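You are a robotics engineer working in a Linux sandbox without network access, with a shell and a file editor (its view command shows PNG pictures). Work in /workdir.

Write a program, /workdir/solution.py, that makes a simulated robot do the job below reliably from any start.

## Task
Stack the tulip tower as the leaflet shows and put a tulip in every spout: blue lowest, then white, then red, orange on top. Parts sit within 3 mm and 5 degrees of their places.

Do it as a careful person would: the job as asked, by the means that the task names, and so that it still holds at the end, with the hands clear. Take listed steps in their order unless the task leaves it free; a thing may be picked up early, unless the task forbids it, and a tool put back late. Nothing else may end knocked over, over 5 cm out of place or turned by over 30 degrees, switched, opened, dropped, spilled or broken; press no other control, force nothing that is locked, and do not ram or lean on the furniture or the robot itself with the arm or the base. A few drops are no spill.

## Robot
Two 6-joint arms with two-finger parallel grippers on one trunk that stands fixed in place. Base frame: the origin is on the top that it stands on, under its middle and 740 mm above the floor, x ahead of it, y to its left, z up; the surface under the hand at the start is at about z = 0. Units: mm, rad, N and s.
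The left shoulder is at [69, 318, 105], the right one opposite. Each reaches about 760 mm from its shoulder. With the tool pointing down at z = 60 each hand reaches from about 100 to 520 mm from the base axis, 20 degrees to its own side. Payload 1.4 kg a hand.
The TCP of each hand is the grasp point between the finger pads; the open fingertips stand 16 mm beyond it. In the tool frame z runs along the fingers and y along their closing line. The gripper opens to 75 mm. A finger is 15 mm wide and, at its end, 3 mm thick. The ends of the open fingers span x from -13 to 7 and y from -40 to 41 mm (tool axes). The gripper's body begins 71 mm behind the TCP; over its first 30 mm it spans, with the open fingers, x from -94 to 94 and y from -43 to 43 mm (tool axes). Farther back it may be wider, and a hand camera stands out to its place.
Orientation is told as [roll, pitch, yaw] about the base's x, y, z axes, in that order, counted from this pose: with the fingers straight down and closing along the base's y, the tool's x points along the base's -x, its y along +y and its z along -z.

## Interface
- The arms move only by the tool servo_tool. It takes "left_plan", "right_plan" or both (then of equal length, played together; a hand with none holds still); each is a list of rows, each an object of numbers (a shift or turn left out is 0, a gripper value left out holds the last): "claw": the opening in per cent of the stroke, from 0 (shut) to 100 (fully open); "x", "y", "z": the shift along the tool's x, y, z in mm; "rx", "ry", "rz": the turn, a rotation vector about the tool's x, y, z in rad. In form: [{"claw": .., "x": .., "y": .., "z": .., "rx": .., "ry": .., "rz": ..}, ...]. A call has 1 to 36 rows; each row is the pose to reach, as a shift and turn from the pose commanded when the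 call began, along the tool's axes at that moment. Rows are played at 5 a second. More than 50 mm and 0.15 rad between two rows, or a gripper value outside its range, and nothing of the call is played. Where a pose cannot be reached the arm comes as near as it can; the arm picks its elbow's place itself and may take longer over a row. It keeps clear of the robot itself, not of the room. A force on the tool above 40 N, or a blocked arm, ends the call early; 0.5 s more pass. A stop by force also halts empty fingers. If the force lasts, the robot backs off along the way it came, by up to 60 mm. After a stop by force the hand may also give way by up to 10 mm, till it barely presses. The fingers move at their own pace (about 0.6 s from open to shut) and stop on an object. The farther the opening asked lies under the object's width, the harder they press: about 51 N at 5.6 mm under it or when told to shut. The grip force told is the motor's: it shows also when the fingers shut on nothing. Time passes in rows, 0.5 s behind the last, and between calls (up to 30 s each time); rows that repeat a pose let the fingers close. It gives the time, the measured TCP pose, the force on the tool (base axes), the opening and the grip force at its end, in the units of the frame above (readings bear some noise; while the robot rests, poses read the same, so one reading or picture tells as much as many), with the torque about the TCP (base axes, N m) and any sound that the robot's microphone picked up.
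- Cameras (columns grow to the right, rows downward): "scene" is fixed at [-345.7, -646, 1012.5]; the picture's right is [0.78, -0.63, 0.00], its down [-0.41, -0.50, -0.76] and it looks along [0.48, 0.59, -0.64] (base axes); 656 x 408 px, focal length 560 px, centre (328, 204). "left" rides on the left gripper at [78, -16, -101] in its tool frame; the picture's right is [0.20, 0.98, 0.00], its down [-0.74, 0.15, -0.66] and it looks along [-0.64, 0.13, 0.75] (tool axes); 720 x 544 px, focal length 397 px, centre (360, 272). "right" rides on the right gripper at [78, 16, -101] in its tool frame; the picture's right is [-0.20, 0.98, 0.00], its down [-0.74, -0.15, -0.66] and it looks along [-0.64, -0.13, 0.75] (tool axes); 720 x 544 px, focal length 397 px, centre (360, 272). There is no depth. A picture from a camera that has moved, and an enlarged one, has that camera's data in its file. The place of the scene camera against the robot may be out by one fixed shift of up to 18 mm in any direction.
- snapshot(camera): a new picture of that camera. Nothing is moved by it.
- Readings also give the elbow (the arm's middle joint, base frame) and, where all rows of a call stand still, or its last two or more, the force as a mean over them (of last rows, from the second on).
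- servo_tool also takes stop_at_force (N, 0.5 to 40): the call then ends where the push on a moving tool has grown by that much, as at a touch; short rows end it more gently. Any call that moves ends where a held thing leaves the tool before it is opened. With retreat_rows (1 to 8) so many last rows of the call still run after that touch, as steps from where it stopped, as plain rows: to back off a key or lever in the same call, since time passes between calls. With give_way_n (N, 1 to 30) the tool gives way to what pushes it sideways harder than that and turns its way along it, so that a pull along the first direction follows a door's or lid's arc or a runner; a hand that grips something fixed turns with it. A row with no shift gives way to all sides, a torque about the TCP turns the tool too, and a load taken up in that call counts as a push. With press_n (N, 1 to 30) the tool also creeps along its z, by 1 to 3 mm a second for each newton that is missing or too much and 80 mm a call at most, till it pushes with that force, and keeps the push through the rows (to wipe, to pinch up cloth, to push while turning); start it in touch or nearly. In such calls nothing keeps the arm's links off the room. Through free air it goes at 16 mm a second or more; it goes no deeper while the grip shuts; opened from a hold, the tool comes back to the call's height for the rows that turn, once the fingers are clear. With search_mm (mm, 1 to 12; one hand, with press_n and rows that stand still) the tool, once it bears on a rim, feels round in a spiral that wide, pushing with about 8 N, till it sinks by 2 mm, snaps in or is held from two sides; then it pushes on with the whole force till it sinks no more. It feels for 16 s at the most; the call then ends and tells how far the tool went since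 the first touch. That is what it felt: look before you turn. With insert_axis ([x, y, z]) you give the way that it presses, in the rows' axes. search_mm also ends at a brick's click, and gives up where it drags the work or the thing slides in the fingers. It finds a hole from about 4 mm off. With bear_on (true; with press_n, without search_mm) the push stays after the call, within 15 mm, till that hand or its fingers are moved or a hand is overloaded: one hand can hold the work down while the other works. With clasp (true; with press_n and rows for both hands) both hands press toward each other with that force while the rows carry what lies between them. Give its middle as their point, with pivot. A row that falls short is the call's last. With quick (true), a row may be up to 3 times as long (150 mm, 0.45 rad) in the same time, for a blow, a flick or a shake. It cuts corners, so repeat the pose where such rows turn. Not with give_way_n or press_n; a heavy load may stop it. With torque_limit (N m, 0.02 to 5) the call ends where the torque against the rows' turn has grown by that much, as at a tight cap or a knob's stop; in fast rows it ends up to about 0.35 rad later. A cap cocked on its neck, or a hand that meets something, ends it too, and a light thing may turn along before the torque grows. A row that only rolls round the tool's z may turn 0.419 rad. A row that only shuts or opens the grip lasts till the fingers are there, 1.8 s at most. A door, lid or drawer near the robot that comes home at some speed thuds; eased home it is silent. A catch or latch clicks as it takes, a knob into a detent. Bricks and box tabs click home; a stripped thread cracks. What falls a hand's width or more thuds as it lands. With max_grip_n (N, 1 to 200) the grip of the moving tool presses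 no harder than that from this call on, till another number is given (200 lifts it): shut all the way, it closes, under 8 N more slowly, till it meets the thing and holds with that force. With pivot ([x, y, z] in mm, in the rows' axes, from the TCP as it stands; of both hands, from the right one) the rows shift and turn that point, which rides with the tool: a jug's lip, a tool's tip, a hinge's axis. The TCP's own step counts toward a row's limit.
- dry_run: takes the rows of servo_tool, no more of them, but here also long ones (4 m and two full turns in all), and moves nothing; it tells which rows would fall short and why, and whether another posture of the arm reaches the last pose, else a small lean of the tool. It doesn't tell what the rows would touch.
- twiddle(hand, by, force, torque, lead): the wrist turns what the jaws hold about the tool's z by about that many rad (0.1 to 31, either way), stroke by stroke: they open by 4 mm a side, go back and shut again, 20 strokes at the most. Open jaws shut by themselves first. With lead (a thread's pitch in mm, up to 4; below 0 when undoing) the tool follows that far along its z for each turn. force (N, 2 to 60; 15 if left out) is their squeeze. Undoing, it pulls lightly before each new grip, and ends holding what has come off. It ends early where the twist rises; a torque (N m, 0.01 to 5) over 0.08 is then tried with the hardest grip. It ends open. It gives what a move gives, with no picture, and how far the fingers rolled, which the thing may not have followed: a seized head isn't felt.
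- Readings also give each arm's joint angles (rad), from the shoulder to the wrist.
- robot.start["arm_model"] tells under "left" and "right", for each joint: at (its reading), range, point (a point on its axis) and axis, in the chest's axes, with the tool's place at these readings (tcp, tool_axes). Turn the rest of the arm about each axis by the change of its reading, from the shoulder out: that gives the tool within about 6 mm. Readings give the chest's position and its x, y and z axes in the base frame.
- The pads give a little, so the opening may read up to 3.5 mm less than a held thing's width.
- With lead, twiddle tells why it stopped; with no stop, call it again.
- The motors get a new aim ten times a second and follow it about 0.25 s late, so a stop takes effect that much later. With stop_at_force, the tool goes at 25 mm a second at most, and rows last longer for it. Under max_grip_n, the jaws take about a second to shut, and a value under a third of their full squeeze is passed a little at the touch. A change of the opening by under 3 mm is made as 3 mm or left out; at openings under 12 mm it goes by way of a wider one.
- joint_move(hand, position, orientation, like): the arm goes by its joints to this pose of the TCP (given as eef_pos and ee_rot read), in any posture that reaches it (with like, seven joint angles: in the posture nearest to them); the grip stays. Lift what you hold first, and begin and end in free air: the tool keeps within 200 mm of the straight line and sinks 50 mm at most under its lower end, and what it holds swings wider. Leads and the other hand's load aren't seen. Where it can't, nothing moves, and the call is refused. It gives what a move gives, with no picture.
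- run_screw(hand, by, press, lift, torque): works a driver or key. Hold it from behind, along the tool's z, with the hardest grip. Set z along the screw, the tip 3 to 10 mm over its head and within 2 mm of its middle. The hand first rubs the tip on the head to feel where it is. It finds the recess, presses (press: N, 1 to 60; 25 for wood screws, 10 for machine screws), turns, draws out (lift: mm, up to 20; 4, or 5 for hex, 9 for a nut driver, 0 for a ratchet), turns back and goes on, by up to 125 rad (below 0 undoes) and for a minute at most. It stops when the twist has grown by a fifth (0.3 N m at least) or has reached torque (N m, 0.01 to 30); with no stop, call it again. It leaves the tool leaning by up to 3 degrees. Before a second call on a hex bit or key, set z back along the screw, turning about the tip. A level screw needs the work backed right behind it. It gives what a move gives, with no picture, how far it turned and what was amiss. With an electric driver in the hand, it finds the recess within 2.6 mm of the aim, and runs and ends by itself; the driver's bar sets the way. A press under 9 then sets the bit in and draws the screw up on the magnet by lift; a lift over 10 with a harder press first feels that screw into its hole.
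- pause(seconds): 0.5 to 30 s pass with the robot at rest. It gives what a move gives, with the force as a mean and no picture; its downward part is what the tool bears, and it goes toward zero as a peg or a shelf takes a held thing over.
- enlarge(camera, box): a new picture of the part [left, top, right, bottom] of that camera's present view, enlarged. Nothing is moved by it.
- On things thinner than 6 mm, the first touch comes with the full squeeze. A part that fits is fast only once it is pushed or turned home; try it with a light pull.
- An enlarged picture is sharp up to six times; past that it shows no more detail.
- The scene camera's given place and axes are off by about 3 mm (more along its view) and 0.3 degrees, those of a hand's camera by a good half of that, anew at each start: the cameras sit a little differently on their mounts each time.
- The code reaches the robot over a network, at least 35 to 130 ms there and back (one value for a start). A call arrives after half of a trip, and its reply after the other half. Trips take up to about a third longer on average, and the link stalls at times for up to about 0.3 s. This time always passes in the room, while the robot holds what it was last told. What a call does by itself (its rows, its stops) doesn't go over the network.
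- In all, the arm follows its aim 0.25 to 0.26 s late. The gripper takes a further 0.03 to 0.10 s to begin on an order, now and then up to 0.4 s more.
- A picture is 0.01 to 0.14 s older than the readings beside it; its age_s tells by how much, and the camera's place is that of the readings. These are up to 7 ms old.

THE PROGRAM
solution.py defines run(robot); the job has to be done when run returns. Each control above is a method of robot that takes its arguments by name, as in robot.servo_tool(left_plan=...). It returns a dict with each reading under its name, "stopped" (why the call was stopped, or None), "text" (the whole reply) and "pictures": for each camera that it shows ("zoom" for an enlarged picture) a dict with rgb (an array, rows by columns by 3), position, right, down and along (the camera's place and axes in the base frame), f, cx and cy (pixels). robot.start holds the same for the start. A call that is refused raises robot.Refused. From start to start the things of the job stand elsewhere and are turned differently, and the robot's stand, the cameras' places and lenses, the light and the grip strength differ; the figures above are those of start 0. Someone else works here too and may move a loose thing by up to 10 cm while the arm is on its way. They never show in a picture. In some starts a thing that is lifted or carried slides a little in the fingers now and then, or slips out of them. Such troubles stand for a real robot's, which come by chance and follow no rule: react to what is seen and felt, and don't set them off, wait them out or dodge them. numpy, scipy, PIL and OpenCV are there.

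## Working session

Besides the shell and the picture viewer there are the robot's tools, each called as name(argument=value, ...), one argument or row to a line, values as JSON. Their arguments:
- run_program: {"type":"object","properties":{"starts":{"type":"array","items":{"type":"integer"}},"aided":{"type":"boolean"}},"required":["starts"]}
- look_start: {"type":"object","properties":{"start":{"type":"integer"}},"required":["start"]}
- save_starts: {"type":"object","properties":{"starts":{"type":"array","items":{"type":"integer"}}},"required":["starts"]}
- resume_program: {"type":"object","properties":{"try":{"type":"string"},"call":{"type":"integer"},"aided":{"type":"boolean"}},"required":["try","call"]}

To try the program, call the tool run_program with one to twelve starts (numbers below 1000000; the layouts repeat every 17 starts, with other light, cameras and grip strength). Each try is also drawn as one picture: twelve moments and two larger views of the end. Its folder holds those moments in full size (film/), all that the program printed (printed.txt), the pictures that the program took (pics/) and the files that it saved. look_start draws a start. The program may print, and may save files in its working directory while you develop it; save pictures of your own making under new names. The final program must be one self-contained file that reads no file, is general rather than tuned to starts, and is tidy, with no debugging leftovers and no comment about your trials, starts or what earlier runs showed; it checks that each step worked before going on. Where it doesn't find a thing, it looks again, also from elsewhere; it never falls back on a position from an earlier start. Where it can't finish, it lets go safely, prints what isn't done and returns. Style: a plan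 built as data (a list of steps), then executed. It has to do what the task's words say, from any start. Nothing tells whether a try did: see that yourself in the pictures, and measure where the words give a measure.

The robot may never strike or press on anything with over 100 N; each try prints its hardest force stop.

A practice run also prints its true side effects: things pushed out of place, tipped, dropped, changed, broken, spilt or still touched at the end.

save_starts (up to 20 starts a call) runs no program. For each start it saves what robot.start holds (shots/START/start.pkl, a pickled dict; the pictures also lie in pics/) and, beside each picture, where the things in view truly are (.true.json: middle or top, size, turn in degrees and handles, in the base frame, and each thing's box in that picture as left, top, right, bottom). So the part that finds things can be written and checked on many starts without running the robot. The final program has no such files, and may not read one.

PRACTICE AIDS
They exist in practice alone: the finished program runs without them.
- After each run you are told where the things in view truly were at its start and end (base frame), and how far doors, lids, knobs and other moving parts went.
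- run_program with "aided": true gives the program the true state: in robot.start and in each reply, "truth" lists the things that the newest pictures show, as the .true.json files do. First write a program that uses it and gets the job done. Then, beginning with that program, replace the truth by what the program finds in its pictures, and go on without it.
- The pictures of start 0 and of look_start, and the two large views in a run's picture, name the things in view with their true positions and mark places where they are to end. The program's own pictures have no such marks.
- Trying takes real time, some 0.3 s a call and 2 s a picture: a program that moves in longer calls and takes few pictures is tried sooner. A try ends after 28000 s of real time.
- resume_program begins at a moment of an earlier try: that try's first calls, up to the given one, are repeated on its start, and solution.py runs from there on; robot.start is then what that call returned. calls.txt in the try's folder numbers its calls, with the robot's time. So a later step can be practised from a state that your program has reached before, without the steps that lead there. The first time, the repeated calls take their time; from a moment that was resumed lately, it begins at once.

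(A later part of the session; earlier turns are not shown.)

```bash
cd /workdir/dev; cat p4_*.py p4b*.py p5*.py
```

```text
# ---------------------------------------------------------------- vision: fitting shapes to pictures

def ramp(value, low, high):
    return np.clip((value - low) / (high - low), 0, 1)


def spread(shift, turn):
    """A covariance from standard deviations in mm and degrees."""
    return np.diag(np.r_[np.broadcast_to(shift, 3), np.broadcast_to(turn, 3) * DEG] ** 2)


@dataclass(eq=False)
class Body:
    """A pose on a parent. Its doubt is a covariance of steps about the pivot, in the parent's axes."""
    local: np.ndarray
    doubt: np.ndarray = None
    shape: Shape = None
    pivot: np.ndarray = None
    parent: object = None

    @property
    def pose(self):
        return self.local if self.parent is None else self.parent.pose @ self.local

    @property
    def anchor(self):
        return place(self.local, self.shape.middle if self.pivot is None else self.pivot)

    @property
    def centre(self):
        return place(self.pose, self.shape.middle)

    def chain(self):
        """Itself and its parents, as far as they are in doubt."""
        return ([] if self.doubt is None else [self]) + (self.parent.chain() if self.parent else [])

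    def lever(self, points):
        """The shift of each point for a step of this body."""
        base = np.eye(4) if self.parent is None else self.parent.pose
        arms = place(inv(base), points) - self.anchor
        turns = np.cross(np.eye(3), arms[:, None]).transpose(0, 2, 1)
        return base[:3, :3] @ np.concatenate([np.broadcast_to(np.eye(3), turns.shape), turns], 2)


def camera_pose(picture):
    axes = np.array([picture[name] for name in ("right", "down", "along")], float).T
    return frame(picture["position"], rot(rotvec(axes)))


class Lens:
    """How a camera's picture maps the room."""

    def __init__(self, name, picture, camera):
        self.name, self.camera = name, camera
        self.f, self.centre = picture["f"], np.array([picture["cx"], picture["cy"]]) - 0.5
        self.size = np.array(np.shape(picture["rgb"])[1::-1])

    @property
    def pose(self):
        return self.camera.pose

    @property
    def eye(self):
        return self.pose[:3, 3]

    def at(self, pose):
        moved = copy.copy(self)
        moved.camera = Body(pose)
        return moved

    def project(self, points):
        local = (points - self.eye) @ self.pose[:3, :3]
        return local[..., :2] / np.maximum(local[..., 2:], 1) * self.f + self.centre

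    def rays(self, pixels):
        return unit(np.c_[(pixels - self.centre) / self.f, np.ones(len(pixels))] @ self.pose[:3, :3].T)

    def shows(self, pixels, margin=2):
        return np.all((pixels >= margin) & (pixels < self.size - margin), -1)

    def scale(self, points):
        """Pixels to a mm."""
        return self.f / norm(points - self.eye)

    def sees(self, points, solids, depth=0.0):
        """Which points lie in the picture with nothing before them, or nothing nearer than depth."""
        free = solids.cast(self.eye, unit(points - self.eye))[0] > norm(points - self.eye) - depth
        return free & self.shows(self.project(points))


class View(Lens):
    """A picture, and for each pixel how well it fits each paint."""

    def __init__(self, name, picture, camera):
        super().__init__(name, picture, camera)
        self.rgb = np.asarray(picture["rgb"], np.float32)
        red, green, blue = cv2.split(cv2.GaussianBlur(self.rgb, (0, 0), 0.8))
        light = (red + green + blue) / 3 + 12
        cool, leafy = (blue - red) / light, (green - (red + blue) / 2) / light
        self.tones = cv2.merge([np.log(light), cool * 0.9, leafy * 1.2])
        hue = (green - blue) / np.maximum(red - blue, 1)
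        warm = ramp(-cool, 0.5, 0.9)
        paint = [np.ones_like(light)] * 11
        paint[WHITE] = ramp(-abs(cool), -0.5, -0.22) * ramp(light, 45, 85)
        paint[BLUE] = ramp(cool, 0.1, 0.4)
        paint[GREEN] = ramp((green - np.maximum(red, blue)) / light, -0.02, 0.18)
        paint[RED] = warm * ramp(-hue, -0.2, -0.1)
        paint[ORANGE] = ramp(-cool, 0.8, 1.2) * ramp(hue, 0.1, 0.2) * ramp(-hue, -0.62, -0.5)
        paint[YELLOW] = ramp(-cool, 0.8, 1.1) * ramp(hue, 0.55, 0.68)
        paint[BEECH] = ramp(-cool, 0.15, 0.35) * ramp(hue, 0.35, 0.48)
        paint[BLACK] = ramp(-light, -110, -60) * ramp(-abs(cool), -0.45, -0.25)
        paint[PAINTED] = np.maximum(paint[WHITE], 0.7 * paint[BLUE])
        paint[BLOSSOM] = np.max([paint[k] for k in TULIPS], 0)
        self.paint = np.array(paint)

    def paint_at(self, paints, pixels):
        x, y = np.moveaxis(np.clip(np.rint(pixels).astype(int), 0, self.size - 1), -1, 0)
        return self.paint[paints, y, x]

    def agreement(self, edges, pixels, gap):
        """How well the paints on the two sides of pixels (edges by any number) are those expected."""
        step = edges.normals[:, None] * gap
        first, second = edges.paints[:, :1], edges.paints[:, 1:]
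        a, b = self.paint_at(first, pixels - step), self.paint_at(second, pixels + step)
        spill_a = self.paint_at(first, pixels + step) * (first != OTHER)
        spill_b = self.paint_at(second, pixels - step) * (second != OTHER)
        spill = np.where((first == OTHER) | (second == OTHER), spill_a + spill_b, spill_a * spill_b)
        return a * b * (1 - 0.75 * spill) * self.shows(pixels)


class Edges:
    """The edge points of a shape that a view can see, with the paints expected on their two sides."""

    def __init__(self, view, shape, pose, solids, most=500):
        rows = shape.edges(place(inv(pose), view.eye))
        points = place(pose, rows[:, :3])
        tangents, towards, facing = (rows[:, k:k + 3] @ pose[:3, :3].T for k in (3, 6, 9))
        sight, pixels = unit(points - view.eye), view.project(points)
        painted = norm(facing) > 0
        keep = np.flatnonzero(view.shows(pixels, -0.15 * view.size[1]) & (norm(np.cross(sight, tangents)) > 0.25)
                              & (~painted | (np.sum(sight * facing, 1) < -0.25)))
        if len(keep) > 3 * most:
            keep = keep[np.sort(np.argsort(keep * 0.618034 % 1)[:3 * most])]
        points, pixels, painted = points[keep], pixels[keep], painted[keep]
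        normals = unit(view.project(points + 0.1 * tangents[keep]) - pixels)[:, ::-1] * [-1, 1]
        normals[np.sum((view.project(points + 0.1 * towards[keep]) - pixels) * normals, 1) < 0] *= -1
        depth = norm(points - view.eye)
        gap = normals * np.maximum(1.1 * view.f / depth, 0.7)[:, None]
        hit, which = solids.cast(view.eye, view.rays(np.r_[pixels - gap, pixels + gap]))
        hit, which = hit.reshape(2, -1).T - depth[:, None], which.reshape(2, -1).T
        paints = np.where(which < 0, OTHER, solids.paints[which])
        paints[painted] = WHITE, BLUE
        plain = np.where(paints == PAINTED, WHITE, paints)
        alike = plain[:, 0] == plain[:, 1]
        clear = solids.cast(view.eye, unit(points - view.eye), 0.7)[0] > depth - 0.3
        seen = clear & (hit.max(1) > -4) & (hit.min(1) > -9) & (hit.min(1) < 6) & (plain != BLACK).all(1)
        seen = np.flatnonzero(seen)
        seen = seen[np.sort(np.argsort(seen * 0.618034 % 1)[:most])]
        self.rows, self.points, self.pixels, self.normals = keep[seen], points[seen], pixels[seen], normals[seen]
        self.paints, self.weights = paints[seen], np.where(alike, 0.3, 1.0)[seen]
        self.scale = view.f / np.median(depth) if len(depth) else 1.0

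    def pull(self, view):
        """Pixels along each normal for a shift of its point."""
        local = (self.points - view.eye) @ view.pose[:3, :3]
        pull = np.c_[self.normals, -np.sum(self.normals * local[:, :2], 1) / local[:, 2]] * view.f / local[:, 2:]
        return pull @ view.pose[:3, :3].T

    def profile(self, view, reach, step):
        """The evidence for each edge at offsets along its normal."""
        offsets = np.arange(-reach - step, reach + 1.5 * step, step)
        pixels = (self.pixels[:, None] + self.normals[:, None] * offsets[:, None]).astype(np.float32)
        aside = (self.normals[:, None, ::-1] * [1.2, -1.2]).astype(np.float32)
        tones = sum(cv2.remap(view.tones, pixels + k * aside, None, cv2.INTER_LINEAR, borderMode=cv2.BORDER_REPLICATE)
                    for k in (-1, 0, 1)) / 3
        change = norm(tones[:, 2:] - tones[:, :-2]) / min(step, 1.5)
        peak = change / (ndimage.maximum_filter1d(change, 2 * round(1.5 / step) + 1) + 1e-6)
        strength = change ** 2 / (change ** 2 + 0.15 ** 2) * peak ** 6
        gap = max(1.8, step, min(0.7 * self.scale, 3))
        return offsets[1:-1], strength * (0.04 + 0.96 * view.agreement(self, pixels[:, 1:-1], gap))


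def match(view, edges, blur):
    """For each edge: the offset to the picture's edge within about blur pixels, and the trust in it."""
    offsets, evidence = edges.profile(view, 2.5 * blur + 1, max(0.5, blur / 5))
    near = evidence * np.exp(-0.5 * (offsets / blur) ** 2)
    sharp = near ** 2 + 1e-12
    return sharp @ offsets / sharp.sum(1), near.max(1)


def best_shift(view, groups, reach):
    """The shift in the picture, up to reach pixels, that lays the edges best on its paints, and how well."""
    step = max(reach / 14, 1.2)
    line = np.arange(-int(reach / step), int(reach / step) + 1) * step
    grid = np.stack(np.meshgrid(line, line), -1).reshape(-1, 2)
    grid = grid[norm(grid) <= reach]
    score = sum(edges.weights @ view.agreement(edges, edges.pixels[:, None] + grid, 1.2 * step) for edges in groups)
    best = np.argmax(score * (1 - 0.15 * (norm(grid) / reach) ** 2))
    return grid[best], score[best] / (sum(edges.weights.sum() for edges in groups) + 5)


def solids_of(bodies):
    return Solids((body.shape, body.pose) for body in bodies)


class Fit:
    """Moves the doubtful bodies and cameras till the shapes lie on the pictures' edges.

    Sightings are pairs of a view and bodies that are sought in it together, as far off as the doubt allows.
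    Others are bodies that may hide them.
    """

    def __init__(self, sightings, others, blurs=(0, 6, 4, 3, 2, 1.5, 1.5), sigmas=4):
        self.sigmas = sigmas
        sought = [body for _, bodies in sightings for body in bodies]
        free = dict.fromkeys(link for body in sought + [view.camera for view, _ in sightings] for link in body.chain())
        self.slots = {body: slice(6 * k, 6 * k + 6) for k, body in enumerate(free)}
        self.before = {body: (body.local, body.doubt) for body in free}
        self.found = {}
        if not free:
            return
        self.doubt = linalg.block_diag(*[body.doubt for body in free])
        known = np.linalg.inv(self.doubt)
        for blur in blurs:
            normal = known.copy()
            pull = known @ np.concatenate([offset(body.local, self.before[body][0], body.anchor) for body in free])
            solids = solids_of(dict.fromkeys(sought + list(others)))
            for view, bodies in sightings:
                for rows, gaps, weights in self.measure(view, bodies, solids, blur):
                    normal += rows.T @ (rows * weights[:, None])
                    pull += rows.T @ (weights * gaps)
            self.doubt = np.linalg.inv(normal)
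            for body, slot in self.slots.items():
                body.local = nudged(body.local, self.doubt[slot] @ pull, body.anchor)
        for body, slot in self.slots.items():
            body.doubt = self.doubt[slot, slot]

    def measure(self, view, bodies, solids, blur):
        """Rows of the least squares problem; without blur, from a search for all the bodies at once."""
        near = [body for body in bodies
                if view.shows(view.project(body.centre), -body.shape.reach * view.scale(body.centre))]
        most = min(1200 // (len(near) + 2), 360) // (1 if blur else 2)
        groups = {body: Edges(view, body.shape, body.pose, solids, most) for body in near}
        groups = {body: edges for body, edges in groups.items() if len(edges.points)}
        self.found.update({(view, body): (0, 0) for body in bodies})
        if groups and not blur:
            body = max(groups, key=lambda body: len(groups[body].points))
            across = np.eye(3) - np.outer(*[unit(body.centre - view.eye)] * 2)
            doubt = np.linalg.eigvalsh(across @ self.doubt_between(body, view.camera, body.centre) @ across)[-1]
            shift, _ = best_shift(view, groups.values(), min(self.sigmas * (1 + np.sqrt(doubt)), 80) * groups[body].scale)
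        for body, edges in groups.items():
            gaps, trust = match(view, edges, blur) if blur else (edges.normals @ shift, 1.0)
            expected = edges.weights * view.shows(edges.pixels)
            self.found[view, body] = expected.sum(), np.sum(expected * trust)
            rows = (edges.pull(view)[:, None] @ self.relative(body, view.camera, edges.points))[:, 0]
            yield rows, gaps, expected * trust / (2 + (0.5 * edges.scale) ** 2 + ((blur or 8) - 1.5) ** 2)

    def relative(self, body, other, points):
        """The shift of points of one body against another, for steps of all that is fitted."""
        rows = np.zeros((len(points), 3, 6 * len(self.slots)))
        for owner, sign in ((body, 1), (other, -1)):
            for link in owner.chain():
                if link in self.slots:
                    rows[..., self.slots[link]] += sign * link.lever(points)
        return rows

    def doubt_between(self, body, other, point):
        rows = self.relative(body, other, point[None])[0]
        return rows @ self.doubt @ rows.T

    def expected(self, body=None, view=None):
        """How many edges should show, of one body or in one view if given."""
        return sum(n for (v, b), (n, _) in self.found.items() if body in (None, b) and view in (None, v))

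    def share(self, body=None, view=None):
        """The share of those edges that do show."""
        seen = sum(n for (v, b), (_, n) in self.found.items() if body in (None, b) and view in (None, v))
        return seen / (self.expected(body, view) + 5)

    def undo(self):
        for body, (local, doubt) in self.before.items():
            body.local, body.doubt = local, doubt


# ---------------------------------------------------------------- vision: finding things on the table

@dataclass(eq=False)
class Thing(Body):
    """A body of a kind. If it is seated, seat is its proper pose on the parent."""
    kind: Kind = None
    seat: np.ndarray = None
    play: np.ndarray = None

    def become(self, other):
        vars(self).update(vars(other))

    def loosen(self):
        """Allows for what may have changed since it was last seen."""
        if self.seat is None:
            self.doubt = self.doubt + self.play
        else:
            self.local, self.doubt = self.seat, self.play


def turned(doubt, pose):
    """A doubt in a pose's own axes, told in those of its parent."""
    both = np.kron(np.eye(2), pose[:3, :3])
    return both @ doubt @ both.T


def seated(kind, parent, seat):
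    """A thing in a seat of another."""
    play = spread(0.5, (1.8, 1.8, 1)) if kind.is_tulip else spread((0.5, 0.5, 0.3), (0.25, 0.25, 1.2))
    return Thing(seat, turned(play, seat), kind.shape, 12 * EZ, parent, kind, seat, turned(play, seat))


def table_doubt(thing, shift, turn):
    """The doubt about a thing that rests on the table."""
    upright = abs(thing.local[2, 2]) > 0.99
    doubt = spread((shift, shift, 0.3 if upright else 1.5), (0.1, 0.1, turn) if upright else (2, 2, turn))
    return doubt + spread((0, 0, 2), (0.3, 1.5, 0)) * (thing.shape is LEAFLET.shape)


def standing(kind, pose=np.eye(4), shift=2.0, turn=1.0):
    thing = Thing(pose, shape=kind.shape, kind=kind, play=spread((0.8, 0.8, 0), (0, 0, 0.4)))
    thing.doubt = table_doubt(thing, shift, turn)
    return thing


def whole(group):
    """The kind of the first of some things, with the others on it."""
    root, shape = group[0], Shape()
    if len(group) == 1:
        return copy.copy(root.kind)
    for thing in group:
        shape.add(thing.shape, inv(root.pose) @ thing.pose)
    return Kind(root.kind.name, shape.done(), root.kind.telltales, 1)


def leads(view, kind, spots, known):
    """The spots at which a kind's telltale paints show outside the known bodies, best first and well apart."""
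    mask = np.zeros(view.size[::-1], np.uint8)
    for body in known:
        for corners in body.shape.corners:
            points = place(body.pose, corners)
            if ((points - view.eye) @ view.pose[:3, 2]).min() > 5:
                cv2.fillConvexPoly(mask, cv2.convexHull(np.rint(view.project(points)).astype(np.int32)), 1)
    mask = cv2.dilate(mask, np.ones((5, 5), np.uint8))
    points = spots + EZ * (12 if kind.is_tulip else kind.shape.middle[2])
    points = points[view.shows(view.project(points))]
    pixels, covers = view.project(points), []
    for paint, share in itertools.product(kind.telltales, (0.4, 0.75)):
        half = share * kind.shape.reach * view.scale(points)[:, None]
        (x0, y0), (x1, y1) = (np.clip(np.rint(pixels + way * half), 0, view.size).astype(int).T for way in (-1, 1))
        total = cv2.integral(view.paint[paint] * (1 - mask))
        covers.append((total[y1, x1] - total[y0, x1] - total[y1, x0] + total[y0, x0]) / (4 * half[:, 0] ** 2))
    strength, found = np.exp(np.log(np.maximum(covers, 0.0005)).mean(0)), []
    while len(points) and strength.max() > 0.012 and len(found) < 8:
        found.append(points[strength.argmax()] * (1, 1, 0))
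        strength = strength * (norm(points - points[strength.argmax()]) > max(0.8 * kind.shape.reach, 50))
    return found


def guesses(view, kind, spot, rests):
    """Poses of a kind near a spot, each with how well it lies on the picture's paints."""
    for rest in rests:
        whole = 360 // kind.turns if abs(rest[2, 2]) > 0.99 else 360
        for yaw in np.arange(-30, 31, 10) if kind.shape is LEAFLET.shape else np.arange(0, whole, 15):
            pose = spin(EZ * yaw * DEG) @ rest
            middle = spot + place(pose, kind.shape.middle) * EZ
            pose = shifted(pose, middle - place(pose, kind.shape.middle))
            edges = Edges(view, kind.shape, pose, Solids([(kind.shape, pose)]), 110)
            if len(edges.points):
                shift, score = best_shift(view, [edges], max(42, 0.55 * kind.shape.reach) * edges.scale)
                ray = view.rays(view.project(middle[None]) + shift)[0]
                if ray[2] < -0.1:
                    yield score, shifted(pose, view.eye + ray * (middle - view.eye)[2] / ray[2] - middle)


def recognise(view, kinds, spot, known, fallen):
    """The share of edges that show, the kind and the pose of what fits best near a spot."""
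    results, sight = [(0, None, None)], np.r_[unit(spot - view.eye), 0, 0, 0]
    for kind in kinds:
        options = guesses(view, kind, spot, kind.rests if fallen else kind.rests[:1])
        for _, pose in sorted(options, key=lambda option: -option[0])[:4 if fallen else 3]:
            trial, thing = view.at(view.pose), standing(kind, pose, 0.06 * kind.shape.reach, 8)
            trial.camera.pivot, trial.camera.doubt = np.zeros(3), np.outer(sight, sight) * 12 ** 2 + spread(0.01, 0.001)
            fit = Fit([(trial, [thing])], known, (0, 8, 6, 4, 3, 2, 2))
            results.append((fit.share() * ramp(fit.expected(), 20, 80), kind, thing.pose))
    return max(results, key=lambda result: result[0])


# ---------------------------------------------------------------- the arms' build

SIDES = {"left": 1, "right": -1}
JOINTS = [0, 1, 3, 4, 5, 6]
SHOULDER = np.array([60, 300, 105.0])
UPPER_ARM, FOREARM, WRIST = 264.0, np.array([245, 0, 60.0]), 74.0
LINK_STEPS = np.array([(0, 0, 0), (20, 0, 0), (0, 0, UPPER_ARM), FOREARM, (WRIST, 0, 0), (0, 0, 0)])
LINK_AXES = [2, 1, 1, 1, 2, 0]
TOOL = frame((166.3, 0, -44), rot(EY * np.pi / 2))
JOINT_ZERO = np.array([0, 0, np.pi / 2, 0, np.pi / 2, 0])


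def joint_signs(side):
    """From the joint readings to angles about the links' own axes."""
    return np.array([-side, 1, 1, 1, side, -side])


def link_frames(side, angles):
    """For rows of six angles: the frames of the six links, and that of the tool."""
    angles = np.atleast_2d(angles)
    pose, frames = frame(SHOULDER * [1, side, 1]), []
    for k, axis in enumerate(LINK_AXES):
        i, j = (axis + 1) % 3, (axis + 2) % 3
        step = np.tile(frame(LINK_STEPS[k]), (len(angles), 1, 1))
        step[:, i, i] = step[:, j, j] = np.cos(angles[:, k])
        step[:, j, i], step[:, i, j] = np.sin(angles[:, k]), -np.sin(angles[:, k])
        pose = pose @ step
        frames.append(pose)
    return np.stack(frames + [pose @ TOOL], 1)


def link_angles(side, poses):
    """The elbow-up angles for rows of tool poses; NaN where out of reach."""
    wrist = np.reshape(poses, (-1, 4, 4)) @ inv(TOOL)
    x, y, z = (wrist[:, :3, 3] - SHOULDER * [1, side, 1]).T
    swing = np.arctan2(y, x)
    turn = rot(-swing[:, None] * EZ) @ wrist[:, :3, :3]
    pitch, yaw = np.arctan2(-turn[:, 2, 0], turn[:, 0, 0]), np.arcsin(np.clip(turn[:, 1, 0], -1, 1))
    roll = np.arctan2(-turn[:, 1, 2], turn[:, 1, 1])
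    out, up = np.hypot(x, y) - LINK_STEPS[1, 0] - WRIST * np.cos(pitch), z + WRIST * np.sin(pitch)
    length = norm(FOREARM)
    cos = (out ** 2 + up ** 2 - UPPER_ARM ** 2 - length ** 2) / (2 * UPPER_ARM * length)
    bend = np.arccos(np.where(abs(cos) <= 1, cos, np.nan))
    shoulder = np.arctan2(out, up) - np.arctan2(length * np.sin(bend), UPPER_ARM + length * np.cos(bend))
    elbow = bend + np.arctan2(FOREARM[2], FOREARM[0]) - np.pi / 2
    return np.stack([swing, shoulder, elbow, pitch - shoulder - elbow, yaw, roll], 1)


def plain_shape(boxes=(), rods=()):
    """A dark shape from boxes (low, high) and rods (start, end, radius); the rods are its beads."""
    shape = Shape()
    for low, high in boxes:
        shape.box(low, high, BLACK, bevel=None)
    for start, end, radius in rods:
        length = norm(np.subtract(end, start))
        shape.lathe(along(start, np.subtract(end, start)), [(-0.5 * radius, radius, BLACK),
                                                            (length + 0.5 * radius, radius, BLACK)], outlined=False)
        shape.string(start, end, radius * 1.08)
    return shape


def finger_shape():
    """One finger, its pad at y = 0 and its back toward +y."""
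    shape = Shape()
    rows = [(16, -4, 2.5), (-17, -35, 7), (-36, -53, 14.5), (-52, -80, 21), (-56, -94, 21), (-68, -94, 21)]
    for pair in zip(rows, rows[1:]):
        shape.hull([(x, y, z) for z, back, thick in pair for x in (back, 7) for y in (0, thick)], BLACK)
    heights, backs, thicks = np.array(rows[::-1]).T
    for z in (14, 7, -1, -10, -20, -32, -45, -58):
        back, radius = np.interp(z, heights, backs), np.interp(z, heights, thicks) / 2
        shape.string((back + radius, radius, z), (7 - radius, radius, z), radius, max(2.2 * radius, 8))
    return shape.done()


def hand_shape(side):
    camera = np.array([88, -17 * side, -110])
    shape = plain_shape([((-94, -40, -88), (8, 40, -66)), (camera - (13, 13, 14), camera + (13, 13, 14))],
                        [((-43, 0, -104), (-43, 0, -175), 29), ((-18, -4 * side, -122), (72, -14 * side, -114), 5)])
    for y in (-28, -9, 9, 28):
        shape.string((-82, y, -77), (-4, y, -77), 14, 20)
    shape.string((-80, 0, -98), (-80, 0, -98), 18)
    shape.string(camera, camera, 17)
    return shape.done()


FINGER, MIRRORED = finger_shape(), np.diag([1.0, -1, 1, 1])
HANDS = {side: hand_shape(side) for side in SIDES.values()}
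LINKS = {1: plain_shape(rods=[((0, 0, 70), (0, 0, 190), 36), ((0, -22, 264), (0, 22, 264), 38)]).done(),
         2: plain_shape(rods=[((20, 0, 45), (225, 0, 60), 35)]).done(),
         3: plain_shape(rods=[((0, 0, 0), (45, 0, 10), 36), ((74, 0, 35), (74, 0, 72), 31)]).done()}
PEDESTAL = plain_shape([((-45, -48, -105), (55, 48, 40)), ((-42, -100, -105), (36, 100, -101))]).done()
MAST = plain_shape(rods=[((0, 0, 0), (0, 0, 35), 46), ((-14, 0, 60), (-162, 0, 534), 24),
                         ((-162, 0, 534), (-162, 0, 740), 28)]).done()


def arm_shapes(side, frames, gap):
    """The arm's shapes at their poses, for one row of link frames."""
    tool = frames[6]
    return ([(shape, frames[link]) for link, shape in LINKS.items()] + [(HANDS[side], tool)]
            + [(FINGER, tool @ frame(EY * gap / 2)), (FINGER, tool @ MIRRORED @ frame(EY * gap / 2))])
```

```bash
cd /workdir/dev; cat p6*.py p7*.py
```

```text
# ---------------------------------------------------------------- an arm: where it truly is, and how to move it

class Trouble(Exception):
    """Something is not as the step expects it."""


USUAL_ANGLES = np.array([0, 0.3, -0.3, 0.7, 0, 0])
SAFE_ANGLES = np.array([(-2, -2, -1.15, -2, -1.35, -3), (2, 2, 2, 2, 1.35, 3)])
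FRICTION_LEAD = np.array([6, 13, 14, 14, 12, 10]) / 1000
JERK = 0.002
GRIP_FORCE = 30
JOINT_SETS = np.array(list(itertools.product((0, 1), repeat=6)))[1:]
ERROR_SIZES = np.r_[[3 * DEG] * 6, [0.008] * 6, [0.006] * 6, [0.0015] * 6,
                    13, 13, 5, [0.3 * DEG] * 3, [2.5] * 3, [0.2 * DEG] * 3, [1.2] * 3, [0.25 * DEG] * 3]
OFFSETS, GAINS, BOWS, BACKLASH, STAND, WRIST_FIT, LOCAL = (slice(k, k + 6) for k in range(0, 42, 6))


def step_pose(step):
    return frame(step[..., :3], rot(step[..., 3:]))


def pose_step(pose):
    return np.concatenate([pose[..., :3, 3], rotvec(pose[..., :3, :3])], -1)


class Arm:
    """One arm. It learns the errors of its readings from its camera and leads its joints past their friction.

    Motor angles are those that are read and commanded; angles and poses are the true ones.
    """

    def __init__(self, robot, name):
        self.robot, self.name, self.side = robot, name, SIDES[name]
        self.shoulder = SHOULDER * [1, self.side, 1]
        ranges = np.array(robot.start["arm_model"][name]["range"])[JOINTS]
        self.limits = np.sort((ranges.T - JOINT_ZERO) * joint_signs(self.side), 0)
        self.errors, self.doubt = np.zeros(len(ERROR_SIZES)), np.diag(ERROR_SIZES ** 2)
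        self.errors[BACKLASH] = -0.0012
        self.way, self.sag, self.slack = np.zeros(6), np.zeros(6), FRICTION_LEAD.copy()
        self.tool = Body(self.told_pose(robot.start), pivot=np.zeros(3))
        self.camera = Body(inv(self.tool.local) @ camera_pose(robot.start["pictures"][name]), parent=self.tool)
        self.lens = Lens(name, robot.start["pictures"][name], self.camera)
        self.motors = self.aim = link_angles(self.side, self.tool.local)[0]
        self.load, self.sore = None, []
        self.read(robot.start)

    def told_pose(self, reply):
        turn = Rotation.from_euler("xyz", reply[self.name + "_ee_rot"]).as_matrix()
        return frame(reply[self.name + "_eef_pos"], turn @ TOOL_DOWN)

    def bend(self, motors, way, errors):
        out = motors - USUAL_ANGLES
        return errors[..., OFFSETS] + (errors[..., GAINS] + errors[..., BOWS] * out) * out + errors[..., BACKLASH] * way

    def motors_for(self, angles, way=0):
        return angles - self.bend(angles - self.errors[OFFSETS], way, self.errors)

    def frames(self, angles, errors=None):
        errors = self.errors if errors is None else errors
        frames = step_pose(errors[..., STAND])[..., None, :, :] @ link_frames(self.side, angles)
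        frames[:, 6] = frames[:, 6] @ step_pose(errors[..., WRIST_FIT] + errors[..., LOCAL])
        return frames

    def solve(self, poses, margin=0.0):
        """The angles for tool poses; NaN where they are out of reach or within margin of a joint's stop."""
        hand = step_pose(self.errors[WRIST_FIT] + self.errors[LOCAL])
        angles = link_angles(self.side, inv(step_pose(self.errors[STAND])) @ poses @ inv(hand))
        angles[~(self.leeway(angles) > margin)] = np.nan
        return angles

    def leeway(self, angles):
        """How far the nearest stop is; the arm's dead points count as stops."""
        motors = self.motors_for(angles)
        low, high = np.maximum(self.limits[0], SAFE_ANGLES[0]), np.minimum(self.limits[1], SAFE_ANGLES[1])
        pitch = np.cumsum(motors[..., 1:4], -1)
        out = (LINK_STEPS[1, 0] + UPPER_ARM * np.sin(pitch[..., 0]) + FOREARM[0] * np.cos(pitch[..., 1])
               + FOREARM[2] * np.sin(pitch[..., 1]) + WRIST * np.cos(pitch[..., 2]))
        return np.minimum(np.minimum(motors - low, high - motors).min(-1) - 0.02, (out - 55) / 200)

    def read(self, reply):
        motors = link_angles(self.side, self.told_pose(reply))[0]
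        keep = np.ones(len(ERROR_SIZES))
        keep[LOCAL] = np.exp(-norm(motors - self.motors) / 0.3)
        self.errors = self.errors * keep
        self.doubt = self.doubt * np.outer(keep, keep) + np.diag((1 - keep ** 2) * ERROR_SIZES ** 2)
        self.doubt[LOCAL, LOCAL] += spread(0.3, 0.05)
        self.motors, self.gap = motors, reply[self.name + "_finger_gap"]
        self.predict()

    def predict(self):
        tries = self.errors + np.r_[[0 * ERROR_SIZES], np.diag(ERROR_SIZES) * 1e-3]
        angles = self.motors + self.bend(self.motors, self.way, tries)
        frames = self.frames(angles, tries)
        self.angles, self.links, tools = angles[0], frames[0], frames[:, 6]
        steps = np.c_[tools[1:, :3, 3] - tools[0, :3, 3], rotvec(tools[1:, :3, :3] @ tools[0, :3, :3].T)]
        self.effects = steps.T / (ERROR_SIZES * 1e-3)
        self.tool.local, self.tool.doubt = tools[0], self.effects @ self.doubt @ self.effects.T

    def learn(self):
        """Takes over what a fit has found out about the tool's pose."""
        found, expected = self.tool.local, self.effects @ self.doubt @ self.effects.T
        gain = self.doubt @ self.effects.T @ np.linalg.inv(expected)
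        self.doubt = self.doubt - gain @ (expected - self.tool.doubt) @ gain.T
        for _ in range(2):
            self.errors = self.errors + gain @ offset(self.links[6], found, self.links[6, :3, 3])
            self.predict()

    def shapes(self, links=None):
        links = self.links if links is None else links
        return arm_shapes(self.side, links, self.gap)

    def bodies(self):
        back = inv(self.links[6])
        return [Body(back @ pose, shape=shape, parent=self.tool) for shape, pose in self.shapes()]

    @property
    def spare(self):
        """The extra room that the doubt about its place calls for."""
        return min(2 * np.sqrt(np.linalg.eigvalsh(self.tool.doubt[:3, :3])[-1]), 25)

    def take_command(self):
        """Makes the commanded pose known, by a joint move to where the hand is."""
        pose = link_frames(self.side, self.motors)[0, 6]
        self.aim, self.way, self.sag = self.motors, np.zeros(6), np.zeros(6)
        like = np.insert(self.motors * joint_signs(self.side) + JOINT_ZERO, 2, 0)
        turn = Rotation.from_matrix(pose[:3, :3] @ TOOL_DOWN).as_euler("xyz")
        with contextlib.suppress(self.robot.Refused):
            self.robot.joint_move(hand=self.name, position=pose[:3, 3].tolist(), orientation=turn.tolist(),
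                                  like=like.tolist())
        self.read(self.robot.pause(seconds=0.5))

    def rows(self, aims):
        poses = link_frames(self.side, np.r_[[self.aim], aims])[:, 6]
        return [dict(zip(("x", "y", "z", "rx", "ry", "rz"), row)) for row in pose_step(inv(poses[0]) @ poses[1:]).tolist()]

    def allows(self, path):
        """Whether the robot's own controller would let the arm go along a path."""
        aims = self.motors_for(path[np.unique(np.linspace(0, len(path) - 1, 30).astype(int))])
        try:
            return self.name + " hand would fall short" not in self.robot.dry_run(**{self.name + "_plan": self.rows(aims)})
        except self.robot.Refused:
            return False

    def play(self, aims, opening=None, **options):
        """Plays rows of commanded motor angles, with more put between those that lie too far apart."""
        ends = np.r_[[self.aim], aims]
        poses = link_frames(self.side, ends)[:, 6]
        steps = pose_step(inv(poses[:-1]) @ poses[1:])
        counts = np.maximum(norm(steps[:, :3]) / 46, norm(steps[:, 3:]) / 0.135).astype(int) + 2
        aims = np.concatenate([np.linspace(*pair)[1:] for pair in zip(ends, ends[1:], counts)])
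        for first in range(0, len(aims), 36):
            rows = self.rows(aims[first:first + 36])
            if opening is not None:
                rows = [dict(row, claw=float(np.clip(opening / OPEN_GAP * 100, 0, 100))) for row in rows]
            reply = self.robot.servo_tool(**{self.name + "_plan": rows}, **options)
            self.aim = aims[first:first + 36][-1]
            self.read(reply)
            if reply["stopped"] or "out of reach" in reply["text"] or abs(self.motors - self.aim).max() > 0.08:
                self.take_command()
                raise Trouble(f"the {self.name} arm stopped: {reply['stopped'] or 'it fell short'}")

    def jaws(self, opening):
        if abs(opening - self.gap) > 3:
            self.play(np.array([self.aim] * 2), opening, max_grip_n=GRIP_FORCE)

    def drive(self, path, opening=None, extra=0.0, free=True):
        """Goes through rows of angles with each moving motor ahead by its friction, and ends without that lead."""
        path = np.where(abs(path - self.angles).max(0) > 0.0015, path, self.angles)
        motors, ways, reached, way = [], [], self.angles, np.zeros(6)
        for angles in path:
            going = abs(angles - reached) > 0.001
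            way, reached = np.where(going, np.sign(angles - reached), way), np.where(going, angles, reached)
            self.way = np.where(going, way, self.way)
            motors.append(self.motors_for(reached, self.way))
            ways.append(way)
        aims = [self.motors + 0.6 * ways[0] * self.slack] + list(motors + np.array(ways) * (self.slack + extra))
        far = abs(motors[-1] - self.motors).max() > 0.15
        self.play(np.array(aims + aims[-1:] * 2 + motors[-1:]) + self.sag, opening)
        if free:
            short = np.clip(motors[-1] - self.motors, -0.015, 0.015) * abs(way) + way * extra
            self.sag = self.sag + (0.35 if far else 0.15) * short
            self.slack = np.clip(self.slack + 0.1 * short * way, 0.4 * FRICTION_LEAD, 2 * FRICTION_LEAD)

    def settle(self, pose, point, axis, tolerance):
        """Trims the tool toward a pose with the few joints that help most, as the joints move by jerks.

        What counts is the error at a point, most of all across an axis.
        """
        weights = np.zeros((6, 6))
        weights[:3] = (np.eye(3) - 0.5 * np.outer(axis, axis)) @ self.tool.lever(point[None])[0]
        weights[3:, 3:] = 40 * np.eye(3)
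        owed = np.zeros(6)
        for _ in range(8):
            error = weights @ offset(self.tool.pose, pose, self.tool.anchor)
            if norm(error) < tolerance:
                break
            effects = weights @ self.effects[:, OFFSETS] * JOINT_SETS[:, None]
            changes = np.linalg.pinv(effects) @ error
            left = norm(error - (effects @ changes[..., None])[..., 0]) ** 2
            costs = left + np.sum((JERK * effects) ** 2, (1, 2)) + np.sum((15 * changes) ** 2, 1)
            change, before = changes[costs.argmin()], self.angles
            self.drive((before + change)[None], extra=np.maximum(owed * np.sign(change), 0))
            owed = np.where(abs(self.angles - before) < 0.5 * abs(change), owed + 0.002 * np.sign(change), 0)
        return norm(weights @ offset(self.tool.pose, pose, self.tool.anchor))

    def line(self, start, end, step):
        change = offset(start, end, start[:3, 3])
        count = int(max(norm(change[:3]), 250 * norm(change[3:])) / step) + 1
        return self.solve(np.array([blend(start, end, (k + 1) / count) for k in range(count)]))

    def glide(self, pose, step=5.0, free=True):
        """Moves the tool straight to a pose, step mm a row; free if it will touch nothing."""
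        path = self.line(self.tool.pose, pose, step)
        if np.isnan(path).any():
            raise Trouble(f"the {self.name} arm can't reach")
        self.drive(path, free=free)


# ---------------------------------------------------------------- clearance and paths

LEVERS = np.array([380, 400, 330, 240, 190, 110.0])
WORK_AREA = np.array([(-260, -700, 0), (740, 800, 900)])
ROOM, CRUISE, ARM_GAP = 26.0, 138.0, 25.0


def travel(a, b):
    """About how far the hand's parts go between two sets of angles."""
    return norm((a - b) * LEVERS)


class Space:
    """The clearance of one arm, with its fingers at an opening and perhaps a load, from obstacles and the other arm."""

    def __init__(self, arm, obstacles, opening, load=None, partner=()):
        self.arm, self.solids, self.partner = arm, Solids(obstacles), Solids(partner)
        jaw = frame(EY * opening / 2)
        carried = [(HANDS[arm.side], np.eye(4), 2), (FINGER, jaw, 0), (FINGER, MIRRORED @ jaw, 0)]
        carried += [(*load, 0)] if load else []
        self.beads = {link: shape.beads + (0, 0, 0, 4) for link, shape in LINKS.items()}
        self.beads[1] = self.beads[1][self.beads[1][:, 2] > 180]
        self.beads[6] = np.concatenate([np.c_[place(pose, shape.beads[:, :3]), shape.beads[:, 3] + spare]
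                                        for shape, pose, spare in carried])
        self.radii = np.concatenate([beads[:, 3] for beads in self.beads.values()])

    def points(self, angles, beads=None):
        frames = self.arm.frames(angles)
        return np.concatenate([rows[:, :3] @ frames[:, link, :3, :3].transpose(0, 2, 1) + frames[:, link, None, :3, 3]
                               for link, rows in (beads or self.beads).items()], 1)

    def height(self, angles):
        return (self.points(angles)[..., 2] - self.radii).min(1)

    def clearance(self, angles, most=60.0):
        points = self.points(angles)
        flat, most = points.reshape(-1, 3), np.tile(self.radii + most, len(points))
        gaps = np.minimum(self.solids.distance(flat, most), self.partner.distance(flat, most + ARM_GAP) - ARM_GAP)
        gaps = np.minimum(gaps.reshape(len(points), -1), np.minimum(points - WORK_AREA[0], WORK_AREA[1] - points).min(2))
        upper, hand = self.points(angles, {1: LINKS[1].beads}), points[:, -len(self.beads[6]):]
        own = norm(hand[:, :, None] - upper[:, None]) - self.beads[6][:, 3:] - LINKS[1].beads[:, 3]
        return np.minimum((gaps - self.radii).min(1), own.min((1, 2)))

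    def routes(self, start, goal, rng):
        """Corners of clear paths above all loose things. It asks less near ends that are tight or low."""
        ends, spare = np.array([start, goal]), self.arm.spare
        given, heights = self.clearance(ends), self.height(ends) - 8
        given = np.minimum(0.7 * given, given - 1.5)

        def roomy(rows, room):
            away = travel(rows[:, None], ends)
            high = self.height(rows) >= np.minimum(CRUISE + spare, np.min(heights + 0.2 * away, 1))
            needed = np.minimum(room + spare, np.min(given + 0.15 * away, 1))
            return high & (self.clearance(rows, room + spare + 1) >= needed) & (self.arm.leeway(rows) > -0.02)

        for room, count in ((ROOM, 0), (ROOM, 50), (0.7 * ROOM, 120), (0.4 * ROOM, 250)):
            nodes = start + (goal - start) * rng.choice([0, 0, 0.3, 0.5, 0.7, 1, 1], (count, 1))
            nodes += (rng.normal(size=(count, 6)) + (0, -1, 0, 0, 0, 0)) * rng.uniform(15, 130, (count, 1)) / LEVERS
            nodes = nodes[self.arm.leeway(nodes) > 0.03]
            nodes = np.r_[ends, nodes[roomy(nodes, room)] if len(nodes) else nodes]
            costs, checked = travel(nodes[:, None], nodes) + 60, set()
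            for _ in range(1 + count):
                before = csgraph.dijkstra(costs, indices=1, return_predecessors=True)[1]
                if before[0] < 0:
                    break
                corners = [0]
                while corners[-1] != 1:
                    corners.append(before[corners[-1]])
                for a, b in zip(corners, corners[1:]):
                    if (a, b) not in checked:
                        if not roomy(np.linspace(nodes[a], nodes[b], int(costs[a, b] / 22) + 2), room).all():
                            costs[a, b] = costs[b, a] = 0
                            break
                        checked.add((a, b))
                else:
                    yield nodes[corners]
                    break

    def pace(self, corners):
        """Rows along the corners: slow near them and near obstacles."""
        rows = []
        for start, end in zip(corners, corners[1:]):
            length = travel(start, end)
            marks = np.linspace(0, length, int(length / 25) + 2)
            gaps = self.clearance(np.linspace(start, end, len(marks)))
            done = 0.0
            while done < length:
                ease = 8 + 0.7 * min(done, length - done)
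                done = min(length, done + np.clip(min(ease, 1.2 * np.interp(done + 10, marks, gaps)), 8, 45))
                rows.append(start + (end - start) * done / length)
        return np.array(rows or corners[-1:])


def some_postures(arm, rng, count):
    """Postures by chance, with the hand well above the table."""
    angles = rng.uniform((-1.9, -1.1, -1.1, -0.6, -1, -1), (1.9, 1.0, 1.2, 1.5, 1, 1), (5 * count, 6))
    tools = arm.frames(angles)[:, 6]
    inside = np.all((tools[:, :3, 3] > (40, -640, 170)) & (tools[:, :3, 3] < (600, 740, 520)), 1)
    return angles[inside & (tools[:, 2, 2] < 0.1) & (arm.leeway(angles) > 0.12)]


def facing(arm, rng, target):
    """Postures by chance in which the hand's camera has a target in the free part of its picture."""
    gaze = arm.camera.local[:3, :3] @ rot(EX * 17 * DEG)[:, 2]
    across = unit(np.cross(EY, gaze))
    own = frame(arm.camera.local[:3, 3], np.c_[across, np.cross(gaze, across), gaze])
    bearing, tilt, roll, distance = rng.uniform((-1.5, 0, -1.2, 200), (1.5, 1.9, 1.2, 700), (12000, 4)).T[..., None]
    bearing = bearing + np.arctan2(*(target - arm.shoulder)[1::-1])
    turns = rot(bearing * EZ) @ rot(-tilt * EY) @ TOOL_DOWN @ rot(roll * EZ)
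    angles = arm.solve(frame(target - distance * turns[:, :, 2], turns) @ inv(own), 0.08)
    return angles[(abs(angles[:, 4:]) < (1.15, 1.4)).all(1)]
```

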